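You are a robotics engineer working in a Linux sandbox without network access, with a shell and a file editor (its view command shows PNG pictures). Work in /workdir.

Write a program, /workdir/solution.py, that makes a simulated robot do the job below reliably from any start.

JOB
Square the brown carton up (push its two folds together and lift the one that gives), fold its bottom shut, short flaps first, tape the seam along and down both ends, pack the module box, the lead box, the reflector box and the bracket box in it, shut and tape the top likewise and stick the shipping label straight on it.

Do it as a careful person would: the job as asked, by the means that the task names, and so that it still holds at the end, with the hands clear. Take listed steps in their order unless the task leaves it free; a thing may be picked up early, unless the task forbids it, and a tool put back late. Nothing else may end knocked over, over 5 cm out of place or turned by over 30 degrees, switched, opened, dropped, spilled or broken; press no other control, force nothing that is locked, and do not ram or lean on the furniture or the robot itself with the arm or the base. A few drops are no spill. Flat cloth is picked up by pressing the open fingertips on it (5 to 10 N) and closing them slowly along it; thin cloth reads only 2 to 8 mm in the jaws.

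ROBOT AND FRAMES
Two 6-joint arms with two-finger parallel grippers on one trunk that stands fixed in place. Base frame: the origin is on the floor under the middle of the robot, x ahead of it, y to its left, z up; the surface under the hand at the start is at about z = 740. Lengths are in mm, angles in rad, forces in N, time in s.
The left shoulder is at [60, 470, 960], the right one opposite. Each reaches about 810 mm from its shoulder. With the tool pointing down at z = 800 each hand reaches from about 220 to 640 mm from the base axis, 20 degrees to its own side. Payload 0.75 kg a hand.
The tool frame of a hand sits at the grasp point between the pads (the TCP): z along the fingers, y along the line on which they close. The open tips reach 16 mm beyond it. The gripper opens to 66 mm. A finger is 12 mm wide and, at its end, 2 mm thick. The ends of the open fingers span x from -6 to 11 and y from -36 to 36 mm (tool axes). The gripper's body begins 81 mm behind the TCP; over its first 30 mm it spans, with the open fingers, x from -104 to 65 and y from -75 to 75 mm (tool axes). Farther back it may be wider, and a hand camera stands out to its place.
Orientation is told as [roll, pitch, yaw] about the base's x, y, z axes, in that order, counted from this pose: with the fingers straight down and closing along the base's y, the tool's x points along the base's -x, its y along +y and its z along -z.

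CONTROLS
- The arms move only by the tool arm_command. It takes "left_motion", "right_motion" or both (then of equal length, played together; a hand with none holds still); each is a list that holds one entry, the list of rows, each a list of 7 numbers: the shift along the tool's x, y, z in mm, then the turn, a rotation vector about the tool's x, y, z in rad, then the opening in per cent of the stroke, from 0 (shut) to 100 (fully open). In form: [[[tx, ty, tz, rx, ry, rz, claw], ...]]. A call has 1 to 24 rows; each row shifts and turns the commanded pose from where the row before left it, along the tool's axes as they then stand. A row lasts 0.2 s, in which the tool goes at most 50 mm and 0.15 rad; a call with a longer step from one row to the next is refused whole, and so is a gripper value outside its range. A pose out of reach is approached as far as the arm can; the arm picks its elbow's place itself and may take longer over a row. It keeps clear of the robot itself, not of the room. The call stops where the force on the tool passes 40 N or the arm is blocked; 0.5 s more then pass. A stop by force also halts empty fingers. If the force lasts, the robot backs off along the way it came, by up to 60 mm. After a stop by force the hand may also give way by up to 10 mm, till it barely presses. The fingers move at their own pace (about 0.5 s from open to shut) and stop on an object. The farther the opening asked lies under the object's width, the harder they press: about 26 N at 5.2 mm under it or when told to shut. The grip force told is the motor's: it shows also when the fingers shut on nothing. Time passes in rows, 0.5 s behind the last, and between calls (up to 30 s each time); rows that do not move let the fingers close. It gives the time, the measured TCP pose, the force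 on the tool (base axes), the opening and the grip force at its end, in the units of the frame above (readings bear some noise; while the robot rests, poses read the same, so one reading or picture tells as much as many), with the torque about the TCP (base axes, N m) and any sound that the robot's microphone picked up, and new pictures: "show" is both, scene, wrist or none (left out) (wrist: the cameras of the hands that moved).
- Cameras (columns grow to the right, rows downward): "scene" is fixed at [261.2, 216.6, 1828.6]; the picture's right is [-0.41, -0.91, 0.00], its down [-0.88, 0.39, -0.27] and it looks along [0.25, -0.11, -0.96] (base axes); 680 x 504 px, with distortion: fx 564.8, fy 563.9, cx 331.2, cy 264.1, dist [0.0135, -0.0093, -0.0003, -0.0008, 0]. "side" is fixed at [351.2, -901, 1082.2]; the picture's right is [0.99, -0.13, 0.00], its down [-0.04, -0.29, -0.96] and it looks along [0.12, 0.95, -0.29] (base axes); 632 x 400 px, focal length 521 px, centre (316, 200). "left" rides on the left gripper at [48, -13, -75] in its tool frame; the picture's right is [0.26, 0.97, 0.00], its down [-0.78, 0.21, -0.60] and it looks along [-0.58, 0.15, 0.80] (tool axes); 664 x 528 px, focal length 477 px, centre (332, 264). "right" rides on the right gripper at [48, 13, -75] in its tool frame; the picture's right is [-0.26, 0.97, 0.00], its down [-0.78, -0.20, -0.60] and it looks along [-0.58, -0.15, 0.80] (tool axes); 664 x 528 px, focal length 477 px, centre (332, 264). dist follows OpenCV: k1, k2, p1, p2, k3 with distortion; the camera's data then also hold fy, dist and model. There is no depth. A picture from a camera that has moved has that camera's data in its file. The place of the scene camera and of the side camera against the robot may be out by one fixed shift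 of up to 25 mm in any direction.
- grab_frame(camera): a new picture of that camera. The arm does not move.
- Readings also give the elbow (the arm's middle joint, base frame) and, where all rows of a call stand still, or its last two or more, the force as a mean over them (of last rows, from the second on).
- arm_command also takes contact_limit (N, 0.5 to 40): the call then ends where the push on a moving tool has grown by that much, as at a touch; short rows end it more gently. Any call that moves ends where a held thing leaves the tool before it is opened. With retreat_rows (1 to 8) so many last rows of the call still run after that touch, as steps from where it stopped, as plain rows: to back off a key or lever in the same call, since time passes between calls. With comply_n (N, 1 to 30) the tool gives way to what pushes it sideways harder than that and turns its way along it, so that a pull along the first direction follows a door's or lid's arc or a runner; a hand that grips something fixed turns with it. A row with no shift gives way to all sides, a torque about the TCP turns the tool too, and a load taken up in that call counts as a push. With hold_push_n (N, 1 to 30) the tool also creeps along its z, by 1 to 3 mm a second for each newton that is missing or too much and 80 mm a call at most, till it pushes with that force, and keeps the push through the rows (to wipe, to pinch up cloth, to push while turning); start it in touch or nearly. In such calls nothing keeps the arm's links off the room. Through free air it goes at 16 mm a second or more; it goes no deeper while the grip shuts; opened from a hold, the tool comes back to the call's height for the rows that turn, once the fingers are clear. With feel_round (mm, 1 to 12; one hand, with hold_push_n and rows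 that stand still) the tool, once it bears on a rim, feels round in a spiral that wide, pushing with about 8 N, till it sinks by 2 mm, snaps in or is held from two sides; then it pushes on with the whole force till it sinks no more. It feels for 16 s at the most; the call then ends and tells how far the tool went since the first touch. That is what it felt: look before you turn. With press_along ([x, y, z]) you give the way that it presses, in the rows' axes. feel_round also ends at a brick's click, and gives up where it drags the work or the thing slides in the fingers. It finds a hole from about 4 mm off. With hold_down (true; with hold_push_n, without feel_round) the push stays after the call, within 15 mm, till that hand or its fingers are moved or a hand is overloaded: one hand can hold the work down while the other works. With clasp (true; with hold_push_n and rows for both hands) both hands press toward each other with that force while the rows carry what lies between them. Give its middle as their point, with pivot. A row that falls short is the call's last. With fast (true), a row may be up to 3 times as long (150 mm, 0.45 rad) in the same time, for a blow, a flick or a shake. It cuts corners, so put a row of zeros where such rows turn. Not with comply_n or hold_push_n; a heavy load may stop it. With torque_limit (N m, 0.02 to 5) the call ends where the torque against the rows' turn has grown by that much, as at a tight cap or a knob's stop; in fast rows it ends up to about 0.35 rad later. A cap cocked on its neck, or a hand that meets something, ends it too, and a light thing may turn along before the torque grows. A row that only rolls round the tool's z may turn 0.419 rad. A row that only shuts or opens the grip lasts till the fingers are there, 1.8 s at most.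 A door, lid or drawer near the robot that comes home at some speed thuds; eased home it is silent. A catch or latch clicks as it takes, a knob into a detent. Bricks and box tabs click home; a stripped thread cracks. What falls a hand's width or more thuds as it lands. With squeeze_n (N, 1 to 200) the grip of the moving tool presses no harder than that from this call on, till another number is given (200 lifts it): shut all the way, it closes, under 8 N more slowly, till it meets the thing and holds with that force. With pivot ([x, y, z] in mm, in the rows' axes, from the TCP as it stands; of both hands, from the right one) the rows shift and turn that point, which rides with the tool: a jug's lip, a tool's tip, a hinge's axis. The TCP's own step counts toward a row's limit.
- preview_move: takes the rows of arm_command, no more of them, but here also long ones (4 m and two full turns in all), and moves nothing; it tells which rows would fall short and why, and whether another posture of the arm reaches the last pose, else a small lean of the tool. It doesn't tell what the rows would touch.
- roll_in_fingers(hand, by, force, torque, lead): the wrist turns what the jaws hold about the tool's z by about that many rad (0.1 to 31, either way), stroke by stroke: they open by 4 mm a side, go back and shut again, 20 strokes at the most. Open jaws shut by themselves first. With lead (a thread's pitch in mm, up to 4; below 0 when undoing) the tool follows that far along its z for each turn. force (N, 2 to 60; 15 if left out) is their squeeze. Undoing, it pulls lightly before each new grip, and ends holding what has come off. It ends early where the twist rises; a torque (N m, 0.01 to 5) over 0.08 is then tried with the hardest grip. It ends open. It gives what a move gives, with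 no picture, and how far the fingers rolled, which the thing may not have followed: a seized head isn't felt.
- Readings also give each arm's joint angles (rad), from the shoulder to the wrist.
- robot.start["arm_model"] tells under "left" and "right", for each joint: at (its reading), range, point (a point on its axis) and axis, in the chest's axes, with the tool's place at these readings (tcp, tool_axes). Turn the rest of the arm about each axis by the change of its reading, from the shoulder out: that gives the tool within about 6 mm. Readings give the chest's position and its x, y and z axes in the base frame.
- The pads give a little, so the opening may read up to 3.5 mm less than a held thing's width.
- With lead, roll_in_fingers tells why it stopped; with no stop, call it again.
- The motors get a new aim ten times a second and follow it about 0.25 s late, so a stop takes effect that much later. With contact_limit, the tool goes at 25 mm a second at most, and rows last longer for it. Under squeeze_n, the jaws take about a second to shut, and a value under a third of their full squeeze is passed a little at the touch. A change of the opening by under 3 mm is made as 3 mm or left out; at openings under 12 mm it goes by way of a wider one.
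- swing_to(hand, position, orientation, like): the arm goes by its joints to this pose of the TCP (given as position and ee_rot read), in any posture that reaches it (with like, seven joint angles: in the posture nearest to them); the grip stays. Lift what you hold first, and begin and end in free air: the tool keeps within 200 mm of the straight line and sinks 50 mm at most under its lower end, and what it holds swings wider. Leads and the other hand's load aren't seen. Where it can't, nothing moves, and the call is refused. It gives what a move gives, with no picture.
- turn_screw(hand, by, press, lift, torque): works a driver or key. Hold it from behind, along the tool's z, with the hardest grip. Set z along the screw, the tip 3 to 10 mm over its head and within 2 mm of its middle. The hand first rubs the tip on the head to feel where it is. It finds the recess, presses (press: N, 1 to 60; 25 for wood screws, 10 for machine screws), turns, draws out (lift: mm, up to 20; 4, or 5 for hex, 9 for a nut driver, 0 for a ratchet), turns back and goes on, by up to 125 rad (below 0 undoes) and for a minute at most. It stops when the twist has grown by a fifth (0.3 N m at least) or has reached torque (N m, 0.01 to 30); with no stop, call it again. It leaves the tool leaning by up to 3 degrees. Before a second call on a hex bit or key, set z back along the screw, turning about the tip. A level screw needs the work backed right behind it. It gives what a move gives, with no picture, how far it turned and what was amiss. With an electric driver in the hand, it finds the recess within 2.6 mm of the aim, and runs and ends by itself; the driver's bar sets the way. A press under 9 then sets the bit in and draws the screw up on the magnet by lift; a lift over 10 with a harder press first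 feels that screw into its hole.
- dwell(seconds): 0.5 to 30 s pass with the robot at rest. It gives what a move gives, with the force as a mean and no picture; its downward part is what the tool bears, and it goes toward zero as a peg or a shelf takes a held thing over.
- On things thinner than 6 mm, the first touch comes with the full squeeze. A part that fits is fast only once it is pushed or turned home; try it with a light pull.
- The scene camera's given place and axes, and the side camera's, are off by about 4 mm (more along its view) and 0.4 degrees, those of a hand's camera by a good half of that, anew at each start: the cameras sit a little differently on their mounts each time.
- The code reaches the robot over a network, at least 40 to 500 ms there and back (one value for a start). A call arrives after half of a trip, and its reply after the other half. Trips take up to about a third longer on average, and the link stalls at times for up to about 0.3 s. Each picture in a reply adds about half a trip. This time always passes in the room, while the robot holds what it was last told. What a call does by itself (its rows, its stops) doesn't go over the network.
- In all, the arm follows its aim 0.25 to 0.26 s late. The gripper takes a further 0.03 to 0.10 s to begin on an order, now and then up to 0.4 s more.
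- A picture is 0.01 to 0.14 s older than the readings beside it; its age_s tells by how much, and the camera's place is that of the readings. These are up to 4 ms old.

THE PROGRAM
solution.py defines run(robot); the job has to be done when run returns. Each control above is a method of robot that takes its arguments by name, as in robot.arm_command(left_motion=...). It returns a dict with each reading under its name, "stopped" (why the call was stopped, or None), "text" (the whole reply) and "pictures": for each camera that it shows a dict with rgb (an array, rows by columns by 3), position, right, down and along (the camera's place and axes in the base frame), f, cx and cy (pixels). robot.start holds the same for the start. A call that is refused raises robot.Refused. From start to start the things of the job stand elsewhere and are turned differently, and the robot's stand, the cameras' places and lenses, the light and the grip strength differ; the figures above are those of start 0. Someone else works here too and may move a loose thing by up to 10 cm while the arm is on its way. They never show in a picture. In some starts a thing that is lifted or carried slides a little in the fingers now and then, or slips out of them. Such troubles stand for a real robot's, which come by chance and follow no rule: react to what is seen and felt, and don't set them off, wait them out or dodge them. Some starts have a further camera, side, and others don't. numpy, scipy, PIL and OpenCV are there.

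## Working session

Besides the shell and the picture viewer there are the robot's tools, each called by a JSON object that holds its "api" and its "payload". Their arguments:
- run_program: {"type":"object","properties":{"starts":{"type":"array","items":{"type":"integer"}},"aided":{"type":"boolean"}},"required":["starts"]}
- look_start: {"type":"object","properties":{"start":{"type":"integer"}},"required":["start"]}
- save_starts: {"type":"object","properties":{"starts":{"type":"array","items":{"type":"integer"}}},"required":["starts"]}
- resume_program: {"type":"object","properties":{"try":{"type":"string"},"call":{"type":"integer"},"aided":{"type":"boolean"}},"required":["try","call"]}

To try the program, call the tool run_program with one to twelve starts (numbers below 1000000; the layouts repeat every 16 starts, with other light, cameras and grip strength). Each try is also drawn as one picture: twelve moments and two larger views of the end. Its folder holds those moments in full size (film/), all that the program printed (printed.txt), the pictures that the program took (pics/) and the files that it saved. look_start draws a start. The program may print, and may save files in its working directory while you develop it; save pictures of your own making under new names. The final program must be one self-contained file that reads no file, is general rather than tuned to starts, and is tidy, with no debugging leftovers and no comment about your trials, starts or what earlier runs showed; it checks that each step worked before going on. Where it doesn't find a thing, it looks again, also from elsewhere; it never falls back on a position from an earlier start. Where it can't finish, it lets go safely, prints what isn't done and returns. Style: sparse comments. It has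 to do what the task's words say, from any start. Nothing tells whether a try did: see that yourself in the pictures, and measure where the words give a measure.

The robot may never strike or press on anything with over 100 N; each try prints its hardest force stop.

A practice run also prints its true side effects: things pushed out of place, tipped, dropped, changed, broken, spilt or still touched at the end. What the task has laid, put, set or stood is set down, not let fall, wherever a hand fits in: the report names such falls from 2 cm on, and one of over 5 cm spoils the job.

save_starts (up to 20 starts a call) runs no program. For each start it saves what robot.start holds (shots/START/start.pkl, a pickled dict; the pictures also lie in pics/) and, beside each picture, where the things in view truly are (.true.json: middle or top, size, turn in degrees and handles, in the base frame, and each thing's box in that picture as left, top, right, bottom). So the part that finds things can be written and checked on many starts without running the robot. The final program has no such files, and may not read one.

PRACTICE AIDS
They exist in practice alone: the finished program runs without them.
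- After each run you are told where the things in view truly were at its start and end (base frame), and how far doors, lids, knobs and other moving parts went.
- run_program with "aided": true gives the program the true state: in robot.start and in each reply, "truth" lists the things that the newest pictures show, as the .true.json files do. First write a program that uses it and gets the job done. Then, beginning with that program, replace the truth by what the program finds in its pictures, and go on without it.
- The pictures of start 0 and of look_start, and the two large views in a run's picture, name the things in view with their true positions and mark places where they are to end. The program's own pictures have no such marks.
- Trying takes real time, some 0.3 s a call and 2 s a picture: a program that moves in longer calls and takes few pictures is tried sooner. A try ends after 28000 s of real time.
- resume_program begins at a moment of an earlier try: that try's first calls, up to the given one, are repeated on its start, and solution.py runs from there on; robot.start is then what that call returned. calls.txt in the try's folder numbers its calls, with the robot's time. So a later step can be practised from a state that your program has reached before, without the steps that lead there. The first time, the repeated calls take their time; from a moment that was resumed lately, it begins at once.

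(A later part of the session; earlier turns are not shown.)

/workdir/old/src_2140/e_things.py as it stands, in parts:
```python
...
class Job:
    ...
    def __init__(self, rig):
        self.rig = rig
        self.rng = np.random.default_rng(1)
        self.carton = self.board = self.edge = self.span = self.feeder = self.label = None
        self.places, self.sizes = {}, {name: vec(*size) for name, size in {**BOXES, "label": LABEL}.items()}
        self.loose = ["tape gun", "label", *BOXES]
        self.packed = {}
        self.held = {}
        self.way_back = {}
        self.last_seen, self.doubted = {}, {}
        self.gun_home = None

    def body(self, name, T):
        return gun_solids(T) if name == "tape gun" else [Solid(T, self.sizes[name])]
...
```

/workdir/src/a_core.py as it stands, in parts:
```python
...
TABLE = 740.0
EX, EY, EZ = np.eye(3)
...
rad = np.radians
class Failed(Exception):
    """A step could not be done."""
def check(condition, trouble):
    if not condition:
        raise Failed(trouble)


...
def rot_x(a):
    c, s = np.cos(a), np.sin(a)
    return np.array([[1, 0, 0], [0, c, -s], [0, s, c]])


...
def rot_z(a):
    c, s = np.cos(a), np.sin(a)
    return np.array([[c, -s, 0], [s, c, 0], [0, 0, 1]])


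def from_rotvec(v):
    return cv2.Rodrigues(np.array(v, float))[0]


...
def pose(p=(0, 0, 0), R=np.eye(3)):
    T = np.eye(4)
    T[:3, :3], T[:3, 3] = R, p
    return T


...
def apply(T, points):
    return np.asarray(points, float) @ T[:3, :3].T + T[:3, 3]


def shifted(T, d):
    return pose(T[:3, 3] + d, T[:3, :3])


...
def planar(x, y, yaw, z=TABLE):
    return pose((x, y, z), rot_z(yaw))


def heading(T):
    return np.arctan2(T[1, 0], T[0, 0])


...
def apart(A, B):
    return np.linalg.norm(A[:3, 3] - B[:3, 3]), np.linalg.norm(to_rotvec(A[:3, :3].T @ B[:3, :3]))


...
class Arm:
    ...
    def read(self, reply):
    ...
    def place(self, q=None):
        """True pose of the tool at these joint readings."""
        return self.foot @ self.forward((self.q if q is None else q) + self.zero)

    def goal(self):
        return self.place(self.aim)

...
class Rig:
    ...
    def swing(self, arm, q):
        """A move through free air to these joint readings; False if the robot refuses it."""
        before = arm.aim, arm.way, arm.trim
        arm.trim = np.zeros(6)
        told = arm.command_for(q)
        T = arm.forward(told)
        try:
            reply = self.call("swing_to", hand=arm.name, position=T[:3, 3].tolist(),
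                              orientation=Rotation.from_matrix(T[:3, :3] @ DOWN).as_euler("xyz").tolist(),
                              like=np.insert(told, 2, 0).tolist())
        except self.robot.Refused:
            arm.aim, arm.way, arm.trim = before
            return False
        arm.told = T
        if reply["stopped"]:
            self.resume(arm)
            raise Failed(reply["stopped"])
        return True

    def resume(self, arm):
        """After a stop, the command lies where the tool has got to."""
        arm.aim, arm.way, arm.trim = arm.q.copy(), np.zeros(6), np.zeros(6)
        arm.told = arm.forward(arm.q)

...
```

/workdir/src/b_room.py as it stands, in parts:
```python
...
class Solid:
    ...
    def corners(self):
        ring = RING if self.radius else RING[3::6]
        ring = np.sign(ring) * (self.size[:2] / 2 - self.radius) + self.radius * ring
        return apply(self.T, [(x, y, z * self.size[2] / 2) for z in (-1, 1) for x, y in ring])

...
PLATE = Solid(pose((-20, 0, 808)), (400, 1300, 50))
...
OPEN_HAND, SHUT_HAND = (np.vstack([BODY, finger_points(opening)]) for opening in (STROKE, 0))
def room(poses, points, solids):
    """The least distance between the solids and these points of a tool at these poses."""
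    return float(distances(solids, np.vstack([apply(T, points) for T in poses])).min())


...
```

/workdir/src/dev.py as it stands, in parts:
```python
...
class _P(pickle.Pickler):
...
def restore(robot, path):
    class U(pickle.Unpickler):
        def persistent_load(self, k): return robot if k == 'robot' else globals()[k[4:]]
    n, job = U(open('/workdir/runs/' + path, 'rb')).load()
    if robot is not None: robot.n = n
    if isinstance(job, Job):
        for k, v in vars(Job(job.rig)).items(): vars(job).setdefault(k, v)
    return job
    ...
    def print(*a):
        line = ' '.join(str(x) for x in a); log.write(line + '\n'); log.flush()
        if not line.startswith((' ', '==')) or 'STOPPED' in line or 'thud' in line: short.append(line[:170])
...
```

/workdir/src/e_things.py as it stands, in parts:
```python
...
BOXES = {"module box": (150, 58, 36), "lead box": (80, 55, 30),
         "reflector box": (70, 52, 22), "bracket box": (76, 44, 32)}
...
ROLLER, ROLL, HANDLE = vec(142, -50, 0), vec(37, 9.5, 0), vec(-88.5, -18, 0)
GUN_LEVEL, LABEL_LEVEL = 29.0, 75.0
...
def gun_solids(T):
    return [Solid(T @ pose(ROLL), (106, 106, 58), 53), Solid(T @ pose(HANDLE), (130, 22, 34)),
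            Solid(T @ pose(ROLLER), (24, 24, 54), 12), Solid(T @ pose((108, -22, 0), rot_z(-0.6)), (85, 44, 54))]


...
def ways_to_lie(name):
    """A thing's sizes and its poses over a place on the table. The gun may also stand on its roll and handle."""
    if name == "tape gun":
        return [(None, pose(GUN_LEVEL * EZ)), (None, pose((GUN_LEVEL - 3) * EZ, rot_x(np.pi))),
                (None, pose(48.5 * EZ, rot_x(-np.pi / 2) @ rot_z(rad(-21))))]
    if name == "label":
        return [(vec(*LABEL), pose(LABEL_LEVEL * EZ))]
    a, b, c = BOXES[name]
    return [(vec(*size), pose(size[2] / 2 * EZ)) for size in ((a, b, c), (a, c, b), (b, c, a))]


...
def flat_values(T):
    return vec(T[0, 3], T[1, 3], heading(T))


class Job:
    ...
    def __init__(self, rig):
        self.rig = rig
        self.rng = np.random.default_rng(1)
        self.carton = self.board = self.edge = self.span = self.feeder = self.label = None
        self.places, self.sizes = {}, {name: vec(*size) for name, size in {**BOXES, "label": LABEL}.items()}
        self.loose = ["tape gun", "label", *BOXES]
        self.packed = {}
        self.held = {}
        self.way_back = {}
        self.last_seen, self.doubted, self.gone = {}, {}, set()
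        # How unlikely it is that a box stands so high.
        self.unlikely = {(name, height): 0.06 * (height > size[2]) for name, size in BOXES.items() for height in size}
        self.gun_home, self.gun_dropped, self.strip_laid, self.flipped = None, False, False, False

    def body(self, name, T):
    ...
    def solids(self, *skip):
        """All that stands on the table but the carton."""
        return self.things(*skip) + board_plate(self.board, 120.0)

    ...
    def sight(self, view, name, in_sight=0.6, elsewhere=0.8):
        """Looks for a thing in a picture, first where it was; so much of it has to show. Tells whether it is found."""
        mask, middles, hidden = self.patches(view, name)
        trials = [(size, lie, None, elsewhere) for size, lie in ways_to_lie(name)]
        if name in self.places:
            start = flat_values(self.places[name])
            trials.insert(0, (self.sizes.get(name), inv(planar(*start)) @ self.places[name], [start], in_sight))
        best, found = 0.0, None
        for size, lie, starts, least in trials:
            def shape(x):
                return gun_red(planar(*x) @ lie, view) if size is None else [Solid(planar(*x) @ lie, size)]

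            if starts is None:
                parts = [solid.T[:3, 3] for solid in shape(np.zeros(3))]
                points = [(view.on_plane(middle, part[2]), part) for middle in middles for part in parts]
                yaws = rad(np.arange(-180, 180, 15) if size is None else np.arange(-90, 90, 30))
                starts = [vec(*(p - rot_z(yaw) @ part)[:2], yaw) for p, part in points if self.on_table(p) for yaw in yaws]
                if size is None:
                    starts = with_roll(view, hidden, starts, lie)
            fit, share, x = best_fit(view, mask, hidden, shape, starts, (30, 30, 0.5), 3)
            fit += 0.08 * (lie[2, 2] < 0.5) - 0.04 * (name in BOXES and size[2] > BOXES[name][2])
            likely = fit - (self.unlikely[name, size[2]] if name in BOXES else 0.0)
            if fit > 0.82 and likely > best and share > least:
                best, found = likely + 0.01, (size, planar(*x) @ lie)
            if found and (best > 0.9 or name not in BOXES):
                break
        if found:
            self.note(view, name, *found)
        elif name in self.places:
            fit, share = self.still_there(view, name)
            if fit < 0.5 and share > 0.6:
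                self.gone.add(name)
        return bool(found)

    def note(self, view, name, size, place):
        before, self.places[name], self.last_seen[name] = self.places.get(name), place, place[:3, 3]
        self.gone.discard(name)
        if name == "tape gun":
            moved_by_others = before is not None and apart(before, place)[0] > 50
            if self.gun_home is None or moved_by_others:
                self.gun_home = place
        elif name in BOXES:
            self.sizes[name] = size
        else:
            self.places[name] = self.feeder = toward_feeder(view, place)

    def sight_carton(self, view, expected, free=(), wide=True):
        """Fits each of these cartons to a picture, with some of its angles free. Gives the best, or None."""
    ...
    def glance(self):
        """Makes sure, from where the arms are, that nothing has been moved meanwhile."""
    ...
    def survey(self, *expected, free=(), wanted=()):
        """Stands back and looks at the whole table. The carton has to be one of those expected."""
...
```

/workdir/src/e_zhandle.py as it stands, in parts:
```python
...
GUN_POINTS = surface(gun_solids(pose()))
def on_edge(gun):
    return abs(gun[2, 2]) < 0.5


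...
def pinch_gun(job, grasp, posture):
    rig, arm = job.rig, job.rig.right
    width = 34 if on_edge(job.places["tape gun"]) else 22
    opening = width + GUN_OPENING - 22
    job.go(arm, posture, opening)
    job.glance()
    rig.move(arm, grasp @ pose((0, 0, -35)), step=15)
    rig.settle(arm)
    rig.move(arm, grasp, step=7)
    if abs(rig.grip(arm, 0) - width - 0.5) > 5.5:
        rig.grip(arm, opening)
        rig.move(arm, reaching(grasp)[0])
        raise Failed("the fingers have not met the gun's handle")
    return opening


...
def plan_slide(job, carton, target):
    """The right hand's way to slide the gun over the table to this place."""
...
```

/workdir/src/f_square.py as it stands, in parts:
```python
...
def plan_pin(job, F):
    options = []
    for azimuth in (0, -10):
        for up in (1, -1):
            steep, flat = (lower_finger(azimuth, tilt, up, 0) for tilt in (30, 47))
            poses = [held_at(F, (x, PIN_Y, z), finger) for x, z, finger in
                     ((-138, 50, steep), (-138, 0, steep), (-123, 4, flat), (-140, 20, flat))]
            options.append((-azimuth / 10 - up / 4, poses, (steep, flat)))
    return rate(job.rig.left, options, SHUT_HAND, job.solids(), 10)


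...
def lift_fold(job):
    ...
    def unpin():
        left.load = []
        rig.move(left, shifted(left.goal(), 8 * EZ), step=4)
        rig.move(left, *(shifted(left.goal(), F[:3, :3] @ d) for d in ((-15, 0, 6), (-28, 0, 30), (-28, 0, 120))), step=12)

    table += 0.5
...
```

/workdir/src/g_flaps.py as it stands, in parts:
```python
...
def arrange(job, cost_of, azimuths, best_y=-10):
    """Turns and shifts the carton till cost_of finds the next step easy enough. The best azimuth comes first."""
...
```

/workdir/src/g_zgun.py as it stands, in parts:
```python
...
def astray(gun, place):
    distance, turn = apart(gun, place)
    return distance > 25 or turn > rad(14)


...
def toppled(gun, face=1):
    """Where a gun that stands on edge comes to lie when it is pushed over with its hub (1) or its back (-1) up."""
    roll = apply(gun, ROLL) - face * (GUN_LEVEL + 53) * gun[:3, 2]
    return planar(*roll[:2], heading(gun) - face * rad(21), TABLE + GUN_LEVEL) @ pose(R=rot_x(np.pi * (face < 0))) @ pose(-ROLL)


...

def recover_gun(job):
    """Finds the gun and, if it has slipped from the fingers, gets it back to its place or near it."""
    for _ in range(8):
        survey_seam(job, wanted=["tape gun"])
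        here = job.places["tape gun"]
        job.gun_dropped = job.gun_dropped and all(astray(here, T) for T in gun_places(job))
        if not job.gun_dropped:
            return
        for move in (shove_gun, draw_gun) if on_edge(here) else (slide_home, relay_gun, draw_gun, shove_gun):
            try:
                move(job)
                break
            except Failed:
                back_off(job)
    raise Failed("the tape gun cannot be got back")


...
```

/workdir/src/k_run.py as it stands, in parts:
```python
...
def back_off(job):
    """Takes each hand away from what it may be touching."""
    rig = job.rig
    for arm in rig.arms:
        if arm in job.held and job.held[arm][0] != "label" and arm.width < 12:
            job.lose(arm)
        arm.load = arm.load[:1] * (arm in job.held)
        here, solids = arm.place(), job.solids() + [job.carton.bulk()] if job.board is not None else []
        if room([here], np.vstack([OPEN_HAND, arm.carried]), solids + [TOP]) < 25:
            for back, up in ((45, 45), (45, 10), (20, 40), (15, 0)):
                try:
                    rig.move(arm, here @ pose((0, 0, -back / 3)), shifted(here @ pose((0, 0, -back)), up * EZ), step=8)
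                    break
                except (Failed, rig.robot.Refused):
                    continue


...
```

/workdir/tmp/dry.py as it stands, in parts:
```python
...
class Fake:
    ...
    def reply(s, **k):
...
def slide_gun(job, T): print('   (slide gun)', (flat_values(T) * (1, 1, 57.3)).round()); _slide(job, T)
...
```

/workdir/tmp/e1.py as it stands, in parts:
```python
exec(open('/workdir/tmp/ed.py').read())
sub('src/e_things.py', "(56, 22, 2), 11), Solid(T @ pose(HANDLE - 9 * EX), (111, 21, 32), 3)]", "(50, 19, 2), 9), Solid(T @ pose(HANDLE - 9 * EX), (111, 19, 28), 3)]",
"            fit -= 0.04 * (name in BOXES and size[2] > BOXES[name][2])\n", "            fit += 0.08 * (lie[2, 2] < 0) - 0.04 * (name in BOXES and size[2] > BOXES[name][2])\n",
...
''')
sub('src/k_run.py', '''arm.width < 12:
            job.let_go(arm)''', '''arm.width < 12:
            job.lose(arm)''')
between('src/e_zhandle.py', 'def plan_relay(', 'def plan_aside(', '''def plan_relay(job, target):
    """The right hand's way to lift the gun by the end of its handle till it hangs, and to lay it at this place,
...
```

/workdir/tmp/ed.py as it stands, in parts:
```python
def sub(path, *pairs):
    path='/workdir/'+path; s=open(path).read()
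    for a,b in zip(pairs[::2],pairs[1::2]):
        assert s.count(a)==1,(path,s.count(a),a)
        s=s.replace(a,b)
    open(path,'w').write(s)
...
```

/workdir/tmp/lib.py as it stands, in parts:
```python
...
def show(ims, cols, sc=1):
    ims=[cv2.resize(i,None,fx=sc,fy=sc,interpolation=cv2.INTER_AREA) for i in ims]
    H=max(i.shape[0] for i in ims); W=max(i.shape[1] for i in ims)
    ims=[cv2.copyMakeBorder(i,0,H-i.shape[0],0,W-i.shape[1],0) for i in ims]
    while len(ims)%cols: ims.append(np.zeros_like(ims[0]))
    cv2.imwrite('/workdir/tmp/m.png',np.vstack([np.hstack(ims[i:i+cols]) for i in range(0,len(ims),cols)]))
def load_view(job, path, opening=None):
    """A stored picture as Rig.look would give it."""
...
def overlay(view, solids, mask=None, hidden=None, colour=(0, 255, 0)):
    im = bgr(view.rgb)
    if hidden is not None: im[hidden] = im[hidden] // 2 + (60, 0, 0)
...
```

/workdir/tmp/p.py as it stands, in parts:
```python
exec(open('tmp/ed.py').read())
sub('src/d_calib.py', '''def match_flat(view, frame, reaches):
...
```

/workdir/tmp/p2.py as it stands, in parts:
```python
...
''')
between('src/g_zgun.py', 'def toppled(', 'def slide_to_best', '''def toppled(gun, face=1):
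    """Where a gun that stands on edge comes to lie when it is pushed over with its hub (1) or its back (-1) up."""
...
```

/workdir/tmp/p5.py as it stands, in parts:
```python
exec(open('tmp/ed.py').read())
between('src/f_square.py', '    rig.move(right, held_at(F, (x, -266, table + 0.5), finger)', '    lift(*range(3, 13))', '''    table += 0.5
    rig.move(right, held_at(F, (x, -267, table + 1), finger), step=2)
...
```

```bash
cd /workdir && cat > tmp/p1.py <<'EOF'
exec(open('tmp/ed.py').read())
sub('src/a_core.py', '''            if reply["stopped"]:
                for arm in paths:
                    self.resume(arm)
                raise Failed(reply["stopped"])
''', '''            trouble = reply["stopped"] or "would meet" in reply["text"] and "a hand has come too near the robot itself"
            if trouble:
                for arm in paths:
                    self.resume(arm)
                raise Failed(trouble)
''')
sub('src/f_square.py', '(-123, 4, flat), (-140, 20, flat))]', '(-123, 4, flat), (-141, 40, flat))]',
'''        rig.move(left, *(shifted(left.goal(), F[:3, :3] @ d) for d in ((-15, 0, 6), (-28, 0, 30), (-28, 0, 120))), step=12)
''', '''        back = np.clip(room([shifted(left.told, 40 * EZ)], OPEN_HAND, [PLATE]) - 6, 14, 28)
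        rig.move(left, *(shifted(left.goal(), F[:3, :3] @ d) for d in ((-14, 0, 6), (-back, 0, 30), (-back, 0, 120))), step=12)
''')
sub('src/k_run.py', '((45, 45), (45, 10), (20, 40), (15, 0))', '((45, 45), (45, 10), (20, 40), (15, 0), (0, 45))')
sub('src/e_things.py',
'''    """A thing's sizes and its poses over a place on the table. The gun may also stand on its roll and handle."""
    if name == "tape gun":
        return [(None, pose(GUN_LEVEL * EZ)), (None, pose((GUN_LEVEL - 3) * EZ, rot_x(np.pi))),
                (None, pose(48.5 * EZ, rot_x(-np.pi / 2) @ rot_z(rad(-21))))]
''', '''    """A thing's sizes and its poses over a place on the table. The gun may also stand on any two of its roll, roller and handle."""
    if name == "tape gun":
        lies = ((GUN_LEVEL, 0, 0), (GUN_LEVEL - 3, 180, 0), (48.5, -90, -21), (87.3, -90, 49.4), (46.0, 90, 6.4))
        return [(None, pose(height * EZ, rot_x(rad(over)) @ rot_z(rad(pitch)))) for height, over, pitch in lies]
''',
'''        self.gun_home, self.gun_dropped, self.strip_laid, self.flipped = None, False, False, False
''', '''        self.gun_home = None
        self.gun_handled = self.gun_dropped = self.strip_laid = self.flipped = False
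''',
'''        trials = [(size, lie, None, elsewhere) for size, lie in ways_to_lie(name)]
        if name in self.places:
''', '''        trials = [(size, lie, None, elsewhere) for size, lie in ways_to_lie(name)]
        if name in self.places:
            if name == "tape gun" and not (self.gun_handled or self.gun_dropped):
                del trials[1:]
''',
'''            if found and (best > 0.9 or name not in BOXES):
''', '''            if found and (best > 0.9 if name in BOXES else lie[2, 2] > 0.5):
''',
'''            moved_by_others = before is not None and apart(before, place)[0] > 50
            if self.gun_home is None or moved_by_others:
                self.gun_home = place
''', '''            moved = before is not None and (apart(before, place)[0] > 50 or place[2, 2] < 0.5)
            self.gun_dropped, self.gun_handled = self.gun_dropped or moved and self.gun_handled, False
            # Where someone else moves it from its place, that is its new place.
            if self.gun_home is None or moved and not (self.gun_dropped or astray(before, self.gun_home)):
                self.gun_home = place
''')
sub('src/e_zhandle.py', '''    job.glance()
    rig.move(arm, grasp @ pose((0, 0, -35)), step=15)
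''', '''    job.glance()
    job.gun_handled = True
    rig.move(arm, grasp @ pose((0, 0, -35)), step=15)
''')
sub('src/g_zgun.py', '''    roll = apply(gun, ROLL) - face * (GUN_LEVEL + 53) * gun[:3, 2]
    return planar(*roll[:2], heading(gun) - face * rad(21), TABLE + GUN_LEVEL) @ pose(R=rot_x(np.pi * (face < 0))) @ pose(-ROLL)
''', '''    way = -face * gun[:3, 2]
    x, y, _ = apply(gun, ROLL) + (GUN_LEVEL + 53) * way
    return pose((x, y, TABLE + GUN_LEVEL), from_rotvec(np.cross(EZ, way) * np.pi / 2) @ gun[:3, :3]) @ pose(-ROLL)
''',
'''    recover_gun(job)
    if astray(job.places["tape gun"], job.gun_home):
        arrange(job, lambda carton: plan_slide(job, carton, job.gun_home)[0], (-40, -20, -60, 0), 60)
        slide_gun(job, job.gun_home)
        job.survey(wanted=["tape gun"])
        check(not astray(job.places["tape gun"], job.gun_home), "the tape gun is not back in its place")
''', '''    recover_gun(job)
    home = max((shifted(job.gun_home, (dx, dy, 0)) for dx, dy in product((0, -16, 16), repeat=2)),
               key=lambda T: min(12.0, room([T], GUN_POINTS, job.solids("tape gun"))))
    if astray(job.places["tape gun"], job.gun_home) and astray(job.places["tape gun"], home):
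        arrange(job, lambda carton: plan_slide(job, carton, home)[0], (-40, -20, -60, 0), 60)
        slide_gun(job, home)
        job.survey(wanted=["tape gun"])
        check(not astray(job.places["tape gun"], home), "the tape gun is not back in its place")
''')
EOF
python3 tmp/p1.py && cat > tmp/t152.py <<'EOF'
exec(open('tmp/lib.py').read())
import time
for size,lie in ways_to_lie('tape gun'):
    P=apply(lie, np.vstack([s.corners() for s in gun_solids(pose())[:3]])); print(P[:,2].min().round(1), end=' ')
    if on_edge(lie):
        T=planar(500,-300,0.3)@lie
        for face in (1,-1):
            t=toppled(T,face); print(flat_values(t)*(1,1,57.3), t[2,2].round(2), t[2,3], end=' | ')
    print()
job = restore(None,'128_start152/ck_06_fold_long_flaps.pkl'); job.carton.long=90.0
job.places.pop('tape gun'); job.gun_dropped=True
ims=[]
for f in ('470_scene','386_right','575_scene'):
    job.places.pop('tape gun',None)
    v = load_view(job,f'128_start152/pics/{f}.png', 66)
    if f=='575_scene': job.carton=job.sight_carton(v,[job.carton])
    t=time.time(); ok=job.sight(v,'tape gun'); print(f, ok, time.time()-t)
    if ok:
        T=job.places['tape gun']; print(T)
        ims.append(overlay(v, gun_solids(T)))
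    if f=='470_scene':
        class R:
            pass
        for move in (shove_gun, draw_gun):
            def go(arm,posture,opening=None): raise KeyboardInterrupt
            job.go=go
            try: move(job)
            except KeyboardInterrupt: print(move.__name__,'planned')
            except Failed as e: print(move.__name__, e)
show(ims,3,0.8)
EOF
python3 tmp/t152.py; cat tmp/drop2.py; cat tmp/dry.py | head -70
```

```text
0.0 
-3.0 
-0.1 [ 522.9 -374.1   -3.8] 1.0 769.0 | [ 477.1 -225.9   38.2] -1.0 769.0 | 
0.0 [ 534.4 -411.1   66.6] 1.0 769.0 | [ 465.6 -188.9  -32.2] -1.0 769.0 | 
0.1 [ 479.8 -234.6   23.6] 1.0 769.0 | [ 520.2 -365.4   10.8] -1.0 769.0 | 
470_scene True 1.0636942386627197
[[  -0.2    0.2   -1.   531.2]
 [   0.6   -0.7   -0.3 -302.3]
 [  -0.8   -0.7    0.   827.3]
 [   0.     0.     0.     1. ]]
shove_gun planned
draw_gun planned
386_right False 1.2740702629089355
575_scene True 0.7153425216674805
[[  -0.5    0.5   -0.7  512.2]
 [   0.4   -0.5   -0.7 -198.6]
 [  -0.8   -0.7    0.   827.3]
 [   0.     0.     0.     1. ]]
def run(robot):
    seed = int(abs(robot.start['pictures']['scene']['position'][0]) * 1000) % 9973
    def then(job):
        rig = job.rig; rng = np.random.default_rng(seed); when = rng.choice([1, 1, 2, 2, 3]); count = [0]; _call = Rig.call
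        recover_gun(job)
        try: taping_cost(job, job.carton, 0)
        except Failed: arrange(job, lambda carton: taping_cost(job, carton), TAPING_AZIMUTHS)
        job.carton = job.carton.facing_away()
        take_gun(job)
        def call(rig, name, **k):
            if rig.right in job.held and name in ('swing_to', 'arm_command') and count[0] is not None:
                count[0] += 1
                if count[0] >= when:
                    count[0] = None; print('DROP at', when, 'TCP', rig.right.place()[:3, 3])
                    _call(rig, 'arm_command', right_motion=[[[0, 0, 0, 0, 0, 0, 100]] * 6]); _call(rig, 'arm_command', right_motion=[[[0, 0, 0, 0, 0, 0, 0]] * 3])
                    raise Failed('the held thing left the tool')
            return _call(rig, name, **k)
        Rig.call = call
        try:
            job.go(rig.right, plan_track(job, job.carton, job.held[rig.right][1])[1])
            for _ in range(3): rig.grip(rig.right, 0)
        except Failed as e: print(e); back_off(job)
        try: job.park()
        except Failed as e: print('park', e)
        snap(); print('GUN', [(t['centre'], t['yaw'], t['tilt']) for k, t in rig.robot.truth.items() if 'gun' in k]); checkpoint(job, '06_dropped')
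        try: recover_gun(job); survey_seam(job, wanted=['tape gun']); print('RECOVERED', flat_values(job.places['tape gun']) * (1, 1, 57.3), job.places['tape gun'][2, 2], 'home', flat_values(job.gun_home) * (1, 1, 57.3))
        except Failed as e: print('NOT RECOVERED', e, [f'{f.name}:{f.lineno}' for f in traceback.extract_tb(e.__traceback__)][1:])
        snap()
    quiet_run(robot, tries=3, until=6, then=then)
# kinematic dry run with perfect perception: python3 tmp/dry.py layouts...
import sys
exec(open('/workdir/tmp/lib.py').read())
TR = pickle.load(open('/workdir/tmp/layouts.pkl', 'rb'))
class Fake:
    class Refused(Exception): pass
    def __init__(s, n): s.start = pickle.load(open(f'/workdir/shots/{n}/start.pkl', 'rb')); s.t = 0; s.calls = 0
    def reply(s, **k):
        r = dict(time=s.t, stopped=None, text='heard: rip', pictures={}, truth=[])
        for a in RIG.arms:
            T = a.forward(a.aim); r[a.name + '_position'] = T[:3, 3]; r[a.name + '_ee_rot'] = Rotation.from_matrix(T[:3, :3] @ DOWN).as_euler('xyz'); r[a.name + '_joint angles'] = np.insert(a.aim, 2, 0)
            w = 0
            for name, P in list(JOB.places.items()):
                if name == 'tape gun' and np.linalg.norm(apply(P, (-39, -18, 0)) - T[:3, 3]) < 15: w = 22
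                if name in BOXES and distances([Solid(P, JOB.sizes[name])], T[:3, 3])[0] < 8 and s.open[a.name]: w = np.abs(T[:3, 1] @ P[:3, :3]) @ JOB.sizes[name]
            if a in JOB.held: w = a.width
            r[a.name + '_gripper_width'] = max(a.claw * .66, w); r[a.name + '_gripper_force'] = 26; r[a.name + '_contact_force'] = r[a.name + '_ft_torque'] = [0, 0, 0]
            s.open[a.name] = r[a.name + '_gripper_width'] > 10
        s.calls += 1
        return r
    open = dict(left=True, right=True); truth = {}
    arm_command = swing_to = dwell = grab_frame = reply
def fake_survey(job, *expected, free=(), wanted=()):
    job.park()
    c = job.carton
    if c.lying and c.angle > 30: c.angle = 45.0
    if 'drawn' in vars(job): job.places[job.drawn[0]] = job.drawn[1]; del job.drawn
Job.survey = fake_survey; Job.glance = lambda job: None
Job.sight = lambda *a: True; Job.still_there = lambda *a: (1, 1)
Job.sight_carton = lambda job, view, expected, *a, **k: expected[0]
Rig.look = lambda *a: None
tape_on = lambda *a: (np.ones(3), np.ones(3))
def seam_taped(job):
    job.n_seam = getattr(job, 'n_seam', 0) + 1
    return (False, 0.0) if job.n_seam == 2 else (True, 1.0)
seen_inside = lambda *a: True
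sight_label = lambda job, T: T
sight_roller = lambda job, **k: None
press_wall = lambda *a: (12, 7, 0)
Job.look_in_hand = lambda *a: None
_draw = draw_near
def draw_near(job, name):
    B = job.places[name]; job.drawn = (name, shifted(B, -75 * unit((B[:3, 3] - job.rig.left.shoulder) * (1, 1, 0)))); print('   (draw near)', name); _draw(job, name)
_slide, _take = slide_gun, take_box
def slide_gun(job, T): print('   (slide gun)', (flat_values(T) * (1, 1, 57.3)).round()); _slide(job, T)
_pb = Job.put_back
def put_back(job, arm):
    name = job.held[arm][0]; _pb(job, arm)
    if name != 'tape gun': print('   (aside)', name, (flat_values(job.places[name]) * (1, 1, 57.3)).round())
Job.put_back = put_back
def dry(n, verbose=False):
    global RIG, JOB
    robot = Fake(n % 16); RIG = Rig(robot); JOB = job = Job(RIG); L = TR[n]
    job.edge, job.board, job.carton = L['edge'], planar(*L['board']), Carton(planar(*L['carton']), angle=2.0, lying=True)
    job.span = L['span']; job.places = {k: v.copy() for k, v in L['places'].items()}; job.feeder = job.places['label']; job.gun_home = job.places['tape gun']
    for a in RIG.arms: RIG.swing(a, parked(a))
    out = []
    for k, step in list(enumerate(FLAT_STEPS))[2:]:
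        t = time.process_time(); c = robot.calls
        try: step[0](job, *step[1:])
        except Failed as e:
            print(n, 'FAILED', k, step[0].__name__, step[1:], e, [f'{f.name}:{f.lineno}' for f in traceback.extract_tb(e.__traceback__)][1:], _told(job.carton)); return job
        if verbose: print(' ', k, step[0].__name__, f'{time.process_time() - t:.1f}s {robot.calls - c} calls', _told(job.carton))
    stand_back(job)
    print(n, 'ok', robot.calls, 'calls', _told(job.carton), {k[:3]: v[:2, 3].round() for k, v in job.packed.items()})
    return job
if __name__ == '__main__':
    ns = [int(a) for a in sys.argv[1:]] or range(16)
    for n in ns: dry(n, len(ns) == 1); sys.stdout.flush()
```

View /workdir/tmp/m.png

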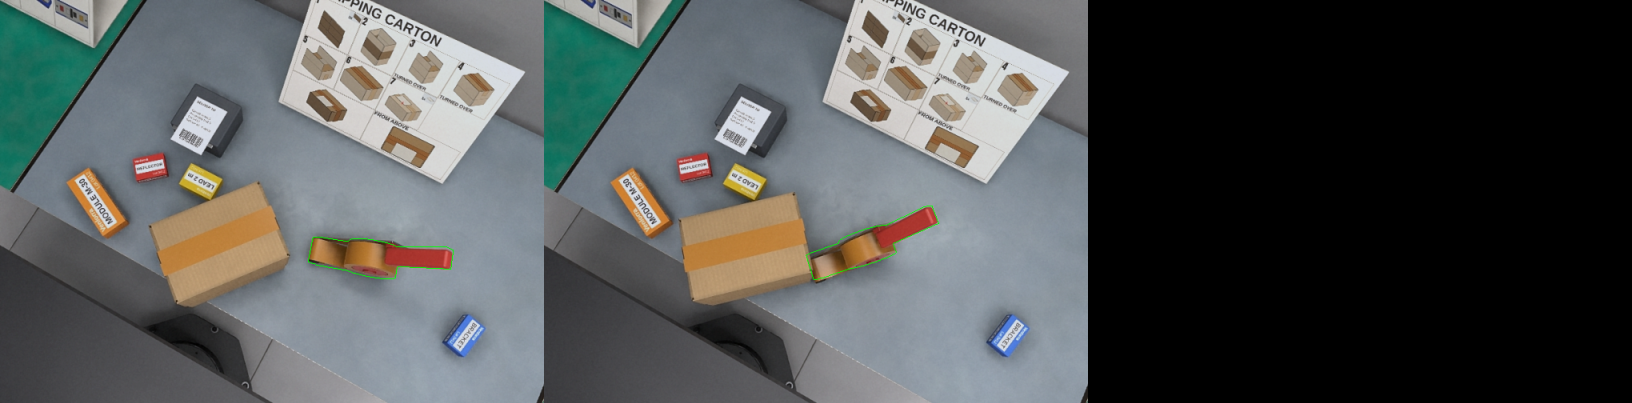

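```bash
cd /workdir && nproc && (for g in "3 15 0 1" "2 4 5 6" "7 8 9 10" "11 12 13 14"; do OMP_NUM_THREADS=1 OPENBLAS_NUM_THREADS=1 python3 tmp/dry.py $g > "tmp/dry_${g%% *}.txt" 2>&1 & done; wait; cat tmp/dry_3.txt tmp/dry_2.txt tmp/dry_7.txt tmp/dry_11.txt | grep -v "^   " | cut -c1-200; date)
```

```text
2
3 ok 566 calls [363.  14.] az -28 103 th 90 short 88 long 90 {'mod': array([ 0., 44.]), 'lea': array([  0., -36.]), 'ref': array([  0., -30.]), 'bra': array([  0., -30.])}
15 ok 563 calls [399. -10.] az -36 103 th 90 short 88 long 90 {'mod': array([ 0., 44.]), 'lea': array([  0., -36.]), 'ref': array([  0., -30.]), 'bra': array([  0., -30.])}
0 ok 585 calls [387. -10.] az -36 103 th 90 short 88 long 90 {'mod': array([ 0., 44.]), 'lea': array([  0., -36.]), 'ref': array([  0., -30.]), 'bra': array([  0., -30.])}
1 ok 552 calls [397. -10.] az -36 103 th 90 short 88 long 90 {'mod': array([ 0., 44.]), 'lea': array([  0., -36.]), 'ref': array([  0., -30.]), 'bra': array([  0., -30.])}
2 ok 562 calls [399. -10.] az -36 103 th 90 short 88 long 90 {'mod': array([ 0., 44.]), 'lea': array([  0., -36.]), 'ref': array([  0., -30.]), 'bra': array([  0., -30.])}
4 ok 585 calls [403. -10.] az -36 103 th 90 short 88 long 90 {'mod': array([ 0., 44.]), 'lea': array([  0., -36.]), 'ref': array([  0., -30.]), 'bra': array([  0., -30.])}
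5 ok 604 calls [363.  14.] az -28 103 th 90 short 88 long 90 {'mod': array([ 0., 44.]), 'lea': array([  0., -36.]), 'ref': array([  0., -30.]), 'bra': array([  0., -30.])}
6 ok 582 calls [399. -10.] az -36 103 th 90 short 88 long 90 {'mod': array([ 0., 44.]), 'lea': array([  0., -36.]), 'ref': array([  0., -30.]), 'bra': array([  0., -30.])}
7 ok 532 calls [381. -10.] az -28 103 th 90 short 88 long 90 {'mod': array([ 0., 44.]), 'lea': array([  0., -36.]), 'ref': array([  0., -30.]), 'bra': array([  0., -30.])}
8 ok 631 calls [391. -10.] az -36 103 th 90 short 88 long 90 {'mod': array([ 0., 44.]), 'lea': array([  0., -36.]), 'ref': array([  0., -30.]), 'bra': array([  0., -30.])}
9 ok 565 calls [399. -10.] az -36 103 th 90 short 88 long 90 {'mod': array([ 0., 44.]), 'lea': array([  0., -36.]), 'ref': array([  0., -30.]), 'bra': array([  0., -30.])}
10 ok 604 calls [399. -10.] az -36 103 th 90 short 88 long 90 {'mod': array([ 0., 44.]), 'lea': array([  0., -36.]), 'ref': array([  0., -30.]), 'bra': array([  0., -30.])}
11 ok 567 calls [401. -10.] az -36 103 th 90 short 88 long 90 {'mod': array([ 0., 44.]), 'lea': array([  0., -36.]), 'ref': array([  0., -30.]), 'bra': array([  0., -30.])}
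12 ok 563 calls [397. -10.] az -36 103 th 90 short 88 long 90 {'mod': array([ 0., 44.]), 'lea': array([  0., -36.]), 'ref': array([  0., -30.]), 'bra': array([  0., -30.])}
13 ok 583 calls [399. -10.] az -36 103 th 90 short 88 long 90 {'mod': array([ 0., 44.]), 'lea': array([  0., -36.]), 'ref': array([  0., -30.]), 'bra': array([  0., -30.])}
14 ok 560 calls [397. -10.] az -36 103 th 90 short 88 long 90 {'mod': array([ 0., 44.]), 'lea': array([  0., -36.]), 'ref': array([  0., -30.]), 'bra': array([  0., -30.])}
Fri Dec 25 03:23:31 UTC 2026
```

```bash
cd /workdir && cat src/d_calib.py src/i_pack.py
```

```text
# ---------------------------------------------------------------- calibration on the flat carton

LENGTH, WIDTH, HEIGHT, FLAP = 220.0, 150.0, 101.0, 76.0
RIM_X = HEIGHT / 2 + FLAP
CARD = vec(170, 140, 103)
RIM, CREASE = 0, 1


def flat_outline():
    """Rims and creases of the flat carton, from the middle of the wall that it lies on."""
    segments = []
    for s in (1, -1):
        for a, b, kind in [((126.5, -250, 11.5), (126.5, -50, 11.5), RIM), ((126.5, -30, 3), (126.5, 100, 3), RIM),
                           ((120, 107.3, 5), (58, 107.3, 5), RIM), ((58, -257, 11.5), (120, -257, 11.5), RIM),
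                           ((42, 110, 6), (8, 110, 6), RIM), ((8, -260.4, 11.5), (42, -260.4, 11.5), RIM),
                           ((56, -40, 11), (116, -40, 11), CREASE), ((8, -40, 11), (40, -40, 11), CREASE),
                           ((50.5, -250, 12), (50.5, -50, 12), CREASE), ((47, -30, 11), (47, 100, 7), CREASE)]:
            a, b = vec(*a) * (s, 1, 1), vec(*b) * (s, 1, 1)
            segments.append((a, b, kind) if s > 0 else (b, a, kind))
    return outline(segments, 14)


FLAT = flat_outline()
FLAT_MIDDLE = vec(0, -75, 8)


def match_flat(view, frame, reaches, error=pose()):
    """Fits the camera to the flat carton at `frame`, from a guess at its error.
    Gives the matched points, where they are in the picture, their normals and the error."""
    P, D, kinds = apply(frame, FLAT[0]), FLAT[1] @ frame[:3, :3].T, FLAT[2]
    warmth, brightness, hidden = view.warmth(), view.brightness(), np.float32(view.fingers())
    blur = np.clip(2.2 * view.focal[0] / np.linalg.norm(view.T[:3, 3] - frame[:3, 3]), 1.5, 3)

    def score(profile):
        rim = gaussian_filter1d(profile(warmth), 1.5, axis=1, order=1) / 0.02
        crease = gaussian_filter1d(profile(brightness), blur, axis=1, order=2) / 0.0008
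        return np.where(kinds[:, None] == RIM, rim, crease)

    x, T = np.zeros(6), view.T @ error
    for reach in reaches:
        ok, found, n = search(view, nudged(T, x), P, D, reach, score, hidden)
        ok &= (kinds == RIM) | (reach < 20)
        if ok.sum() < 20:
            return None
        fit = least_squares(lambda v: np.r_[((view.project(P[ok], nudged(T, v)) - found[ok]) * n[ok]).sum(1),
                                            v[:3] / (30 if reach < 20 else 8), v[3:] * 10],
                            x, loss="soft_l1", f_scale=max(1, reach / 10))
        x = fit.x
    good = np.abs(fit.fun[:-6]) < 1.5
    if good.sum() < 70 or good.mean() < 0.75:
        return None
    return FLAT[0][ok][good], found[ok][good], n[ok][good], inv(view.T) @ nudged(T, x)


def match_views(views, frame):
    """A hand camera's views with their matches. The error found in one view is a guess for the others."""
    matches, errors = {}, [pose()] + [pose(R=turn(rad(angle))) for turn in (rot_x, rot_y) for angle in (6, -6)]
    for error in errors:
        for view in views:
            if view not in matches and (match := match_flat(view, frame, (80, 50, 30, 16, 8, 6), error)):
                matches[view] = match
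                errors.append(match[3])
    return list(matches.items())


def spot_flat(view):
    """The flat carton's frame, roughly, from the scene camera."""
    cell = 4.0
    xs, ys = np.arange(60, 860, cell), np.arange(-560, 560, cell)
    rgb = view.flatten(pose((0, 0, TABLE + 8)), xs, ys)
    total = rgb.sum(2) + 1
    warm = (rgb[..., 0] - rgb[..., 2]) / total
    green = (rgb[..., 1] - rgb[..., 2]) / total
    card = ((warm > 0.11) & (warm < 0.36) & (green > 0.3 * warm) & (green < 0.75 * warm) & (total > 130))
    card = card.astype(np.float32)
    g = np.arange(-62, 63) * cell
    best = (0, None)
    for yaw in rad(np.arange(-44, 45, 2)):
        u = np.abs(g[:, None] * np.cos(yaw) + g[None] * np.sin(yaw))
        v = np.abs(-g[:, None] * np.sin(yaw) + g[None] * np.cos(yaw))
        inner = (u < 126) & (v < 185)
        kernel = (inner * 2.0 - ((u < 146) & (v < 205))).astype(np.float32) / inner.sum()
        match = cv2.filter2D(card, -1, kernel, borderType=cv2.BORDER_CONSTANT)
        i, j = np.unravel_index(match.argmax(), match.shape)
        if match[i, j] > best[0]:
            best = (match[i, j], planar(xs[i], ys[j], yaw) @ pose((0, -FLAT_MIDDLE[1], 0)))
    return best[1] if best[0] > 0.55 else None


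def aim_camera(arm, eye, target, spin):
    """The tool pose that puts the arm's camera at `eye`, looking at `target`."""
    along = unit(target - eye)
    right = unit(np.cross(vec(np.cos(spin), np.sin(spin), 0), along))
    return pose(eye, np.column_stack([right, np.cross(along, right), along])) @ inv(arm.mount)


def survey_postures(arm, frame, count, rng):
    """Postures that show the flat carton and differ as much as they can."""
    middle = apply(frame, FLAT_MIDDLE)
    found = []
    for _ in range(4000):
        eye = middle + (rng.uniform(-170, 70), arm.side * rng.uniform(-100, 290), rng.uniform(220, 400))
        T = aim_camera(arm, eye, middle, rng.uniform(-np.pi, np.pi))
        if T[2, 3] < 900 or T[2, 2] > -0.45 or np.linalg.norm(eye - middle) < 310:
            continue
        body = apply(T, [(-104, 0, -110), (0, 0, -200), (0, 0, 0)])
        if body[:, 0].min() < 230 or body[:, 0].max() > middle[0] + 130:
            continue
        found += [q for q in arm.postures(T) if margin(q) > 0.2 and q[2] > 0.55 and abs(q[3]) < 1.45 and q[4] > 0.3]
    check(len(found) >= count, "the carton lies out of the hands' sight")
    found = np.array(found)
    scaled = (found - found.mean(0)) / found.std(0)
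    chosen = [np.linalg.norm(scaled, axis=1).argmax()]
    while len(chosen) < count:
        chosen.append(np.linalg.norm(scaled[:, None] - scaled[chosen], axis=2).min(1).argmax())
    return sorted(found[chosen], key=lambda q: q[5])


def adjust(rig, scene, shots, frame):
    """Solves for both arms' errors, the scene camera's and the carton's place from all matches."""
    arm_spread = np.r_[rad([1.2, 1, 1, 3, 3, 4]), [5] * 3, rad([0.6] * 3), [2] * 3, rad([0.3] * 3)]
    spread = np.r_[arm_spread, arm_spread, [14] * 3, rad([0.45] * 3), 300, 300, 1]

    def unpack(v):
        x = v * spread
        for k, arm in enumerate(rig.arms):
            arm.calibrate(x[18 * k:18 * k + 18])
        return x[36:42], nudged(frame, np.r_[x[42:44], 0, 0, 0, x[44]])

    def misses(v):
        error, placed = unpack(v)
        out = []
        for view, (P, found, n, _) in shots:
            arm = view.arm
            T = arm.place(view.q) @ arm.lens @ arm.mount if arm else nudged(scene, error)
            out.append(((view.project(apply(placed, P), T) - found) * n).sum(1))
        return out

    v = least_squares(lambda v: np.concatenate([0.4 * m for m in misses(v)] + [v]), np.zeros(len(spread)),
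                      loss="soft_l1", f_scale=1.0, max_nfev=25).x
    spreads = [float(np.sqrt(np.mean(m ** 2))) for m in misses(v)]
    rig.scene_error, placed = unpack(v)
    return placed, spreads


def parked(arm):
    return min(arm.backward(pose((210, 660 * arm.side, 1080), DOWN)), key=lambda q: abs(q[3]))


def scene_of_flat(rig):
    """The scene picture with the arms aside, the flat carton's frame and its matched outline."""
    for arm in rig.arms:
        if np.abs(arm.aim - parked(arm)).max() > 0.05:
            check(rig.swing(arm, parked(arm)), f"the {arm.name} arm cannot swing aside")
    view = rig.look()
    frame = spot_flat(view)
    match = frame is not None and match_flat(view, frame, (14, 8, 5, 4))
    check(match, "the flat carton is not in sight")
    return view, frame, match


def card_colour(view, match):
    hull = cv2.convexHull(np.int32(match[1]))
    inside = cv2.fillConvexPoly(np.zeros(view.rgb.shape[:2], np.uint8), hull, 1) > 0
    return np.median(view.rgb[inside & ~view.fingers()], axis=0)


def calibrate(job):
    """Calibrates arms, cameras and their colours on the flat carton."""
    rig = job.rig
    rig.scene_error = np.zeros(6)
    view, frame, match = scene_of_flat(rig)
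    shots = [(view, match)]
    for arm in rig.arms:
        views = []
        for q in survey_postures(arm, frame, 8, job.rng):
            if rig.swing(arm, q):
                rig.wait(0.5)
                views.append(rig.look(arm))
        shots += match_views(views, frame)
        check(sum(view.arm is arm for view, _ in shots) >= 5, f"the {arm.name} camera saw too little of the carton")
        check(apart(scene_of_flat(rig)[1], frame)[0] < 7, "the carton was moved")
    frame, spreads = adjust(rig, shots[0][0].T, shots, frame)
    check(np.median(spreads) < 1.5 and max(spreads) < 4, "the cameras disagree")
    for name, arm in (("scene", None), ("left", rig.left), ("right", rig.right)):
        rig.white[name] = CARD / np.median([card_colour(*shot) for shot in shots if shot[0].arm is arm], axis=0)
    job.carton = Carton(frame, angle=2.0, lying=True)


# ---------------------------------------------------------------- packing

FLOOR = 2 * CARD_THICK + 0.6
INSIDE = (WIDTH - CARD_THICK) / 2
PACKING_AZIMUTHS = (-15, -35, 5)


def packed_solids(job, carton):
    return [Solid(carton.place @ T, job.sizes[name]) for name, T in job.packed.items()]


def slots_for(job, name):
    """Places in the carton's frame. The module box lies along one wall and the others are stacked across
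    beside it, in the middle, where the short flaps do not sweep."""
    size = job.sizes[name]
    if name == "module box":
        return [pose((0, 0, FLOOR + size[2] / 2), rot_z(yaw)) for yaw in (0, np.pi)]
    side = -np.sign(job.packed["module box"][1, 3])
    below = FLOOR + sum(job.sizes[other][2] for other in job.packed if other != "module box")
    y = INSIDE - size[0] / 2 + 2.5 if below == FLOOR else 30
    return [pose((0, side * y, below + size[2] / 2), rot_z(yaw)) for yaw in (np.pi / 2, -np.pi / 2)]


def plan_put(job, carton, arm, name, hold):
    """The way down into the carton. Beside the module box, a box slides down the wall."""
    size, options = job.sizes[name], []
    for slot in slots_for(job, name):
        y, z = slot[1:3, 3]
        over = max(12, FLOOR + 48 + size[2] / 2 - z)
        for gap in (0, 6, 12):
            way = [(0, -y / 2, 125 + size[2] / 2 - z), (0, -y / 4, over + 15), (0, -y / 4, over), (0, 0, over), (0, 0, gap)]
            poses = [carton.place @ shifted(slot, d) @ hold for d in way]
            options.append((gap / 10, poses, (poses, slot)))
    points = np.vstack([BODY, finger_points(min(STROKE, width_in(size, hold) + 7))])
    return rate(arm, options, points, carton.panels() + packed_solids(job, carton) + job.solids(name), 8)


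def plan_shove(job, carton, arm):
    """The fingertips' way to push the module box against the wall on this arm's side."""
    side, size = arm.side * np.sign(carton.place[1, 1]), job.sizes["module box"]
    first, last = job.packed["module box"][1, 3] - side * size[1] / 2, side * (INSIDE - size[1] + 1)
    options, z = [], FLOOR + size[2] - 12
    for begin in (-14, -20, -26, -32):
        for end in (0, 8, -8):
            for roll in (0, 180):
                start = first - side * (11 - begin / 4)
                spots = [(start, 135, begin), (start, z, begin), (last, z, end), (last - 10 * side, z, end), (start, 135, begin)]
                poses = [carton.place @ touch(vec(0, y, up), -side * EY, stance(90 * side, tilt, roll)) for y, up, tilt in spots]
                options.append((abs(end) / 30 - (begin + 14) / 40, poses, (poses, side)))
    return rate(arm, options, SHUT_HAND, carton.panels() + job.solids(), 8)


def shove_module(job):
    rig = job.rig
    job.survey(free=("long",), wanted=["lead box"])
    arm = rig.left if job.places["lead box"][1, 3] > 0 else rig.right
    arrange(job, lambda carton: plan_shove(job, carton, arm)[0] / 2, PACKING_AZIMUTHS, 35 * arm.side)
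    _, (poses, side), posture = plan_shove(job, job.carton, arm)
    job.go(arm, posture, 0)
    job.glance()
    rig.move(arm, poses[1], step=12)
    rig.move(arm, *poses[2:4], step=4)
    rig.move(arm, poses[4], step=12)
    job.packed["module box"][1, 3] = side * (INSIDE - job.sizes["module box"][1] / 2)


def plan_pick(job, carton, name, grasps):
    def plan(grasp):
        arm, hold, _ = grasp
        check(room(reaching(job.places[name] @ hold), OPEN_HAND, carton.panels()) > 12, f"the carton is in the way of the {name}")
        cost = plan_put(job, carton, arm, name, hold)[0]
        return cost, (cost, grasp)

    return cheapest(plan, grasps)


def plan_draw(job, carton, arm, name):
    """The fingertips' way to hook over the far edge of a box and draw it closer."""
    box, size, solids = job.places[name], job.sizes[name], job.solids(name) + [carton.bulk()]
    toward, options = azimuth_of(box[:3, 3] - arm.shoulder), []
    for axis, half in ((sign * box[:3, k], size[k] / 2) for k in (0, 1) for sign in (1, -1)):
        off = wrap(azimuth_of(axis) - toward, 360)
        barred = room([shifted(box, -d * axis) for d in (25, 50, 80)], Solid(pose(), size).points(), solids) < 3
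        for tilt, turn, aside, roll in product((42, 32, 52), (0, 12, -12, 25, -25, 45, -45), (0, 14), (0, 180)):
            if max(abs(off), abs(off - turn)) < 70:
                spot = box[:3, 3] + size[2] / 2 * EZ + axis * (half + 7 + 9 * np.tan(rad(tilt))) + np.copysign(aside, off) * np.cross(EZ, axis)
                poses = [tip_at(spot + d, stance(toward + turn, tilt, roll))
                         for d in (30 * EZ, -10 * EZ, -10 * EZ - 90 * axis, 40 * EZ - 85 * axis)]
                options.append((abs(off) / 60 + tilt / 60 + abs(turn) / 90 + aside / 50 + 3 * barred, poses, poses))
    return rate(arm, options, SHUT_HAND, solids + [TOP], 12)


def draw_near(job, name):
    arm = job.rig.left if job.places[name][1, 3] > 0 else job.rig.right
    arrange(job, lambda carton: plan_draw(job, carton, arm, name)[0] / 2, PACKING_AZIMUTHS, -70 * arm.side)
    _, poses, posture = plan_draw(job, job.carton, arm, name)
    job.go(arm, posture, 0)
    job.glance()
    job.rig.move(arm, *poses[1:], step=6)
    job.survey(free=("long",), wanted=[name])


def easiest(grasps, name):
    check(grasps, f"no hand can take the {name}")
    return min(cost for cost, _ in grasps), grasps


def fetch(job, name):
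    """Takes a box that lies where the carton has to stand and sets it down at the side."""
    arrange(job, lambda carton: easiest(grasps_for(job, name, job.solids(name) + [carton.bulk()]), name)[0] / 2,
            PACKING_AZIMUTHS, -np.copysign(70, job.places[name][1, 3]))
    plan_aside(job, name, [job.carton.bulk()])[1]()
    job.survey(free=("long",), wanted=[name])


def pick(job, name):
    def plan(job):
        return easiest(grasps_for(job, name, job.solids(name)), name)

    def prepare():
        _, grasps = with_room(job, plan, 1.5, name)
        arrange(job, lambda carton: plan_pick(job, carton, name, grasps)[0] / 2, PACKING_AZIMUTHS, 35 * grasps[0][1][0].side)

    for _ in range(3):
        if not grasps_for(job, name, job.solids("tape gun", *BOXES)):
            draw_near(job, name)
    try:
        prepare()
    except Failed:
        fetch(job, name)
        prepare()
    _, grasp = plan_pick(job, job.carton, name, plan(job)[1])
    take_box(job, name, *grasp)
    return grasp[0]


def seen_inside(job, name):
    """Whether the box shows in the carton's mouth, to the scene camera or else to a hand's."""
    def shows(view):
        mouth = view.shade([Solid(job.carton.top(), (LENGTH - 10, WIDTH - 10, 1))])
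        top = view.shade([Solid(job.carton.place @ job.packed[name] @ pose(job.sizes[name] * EZ / 2), job.sizes[name] * (1, 1, 0))])
        return (view.tinted(*TINTS[name]) & mouth & grown(top, int(np.sqrt(top.sum())))).sum() > 0.15 * top.sum()

    job.park()
    return shows(job.rig.look()) or shows(job.peek(job.rig.left, job.carton.top()[:3, 3], [(-45, 0), (-45, 12)], 230))


def put_in(job, name):
    rig = job.rig
    job.survey(free=("long",), wanted=[name])
    arm = pick(job, name)
    hold = job.held[arm][1]
    _, (poses, slot), posture = plan_put(job, job.carton, arm, name, hold)
    job.go(arm, posture)
    job.check_grip(arm)
    job.glance()
    rig.settle(arm)
    rig.move(arm, poses[1], step=12)
    rig.move(arm, *poses[2:], step=5)
    check(arm.miss()[2] < 12, f"the {name} does not go down into the carton")
    job.let_go(arm)
    rig.grip(arm, width_in(job.sizes[name], hold) + 7)
    job.packed[name] = slot
    rig.move(arm, shifted(poses[-1], 22 * EZ), step=5)
    rig.move(arm, poses[0], step=14)


def pack(job, name):
    if name not in job.packed:
        put_in(job, name)
    if not seen_inside(job, name):
        del job.packed[name]
        raise Failed(f"the {name} is not to be seen in the carton")
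    job.loose.remove(name)
```

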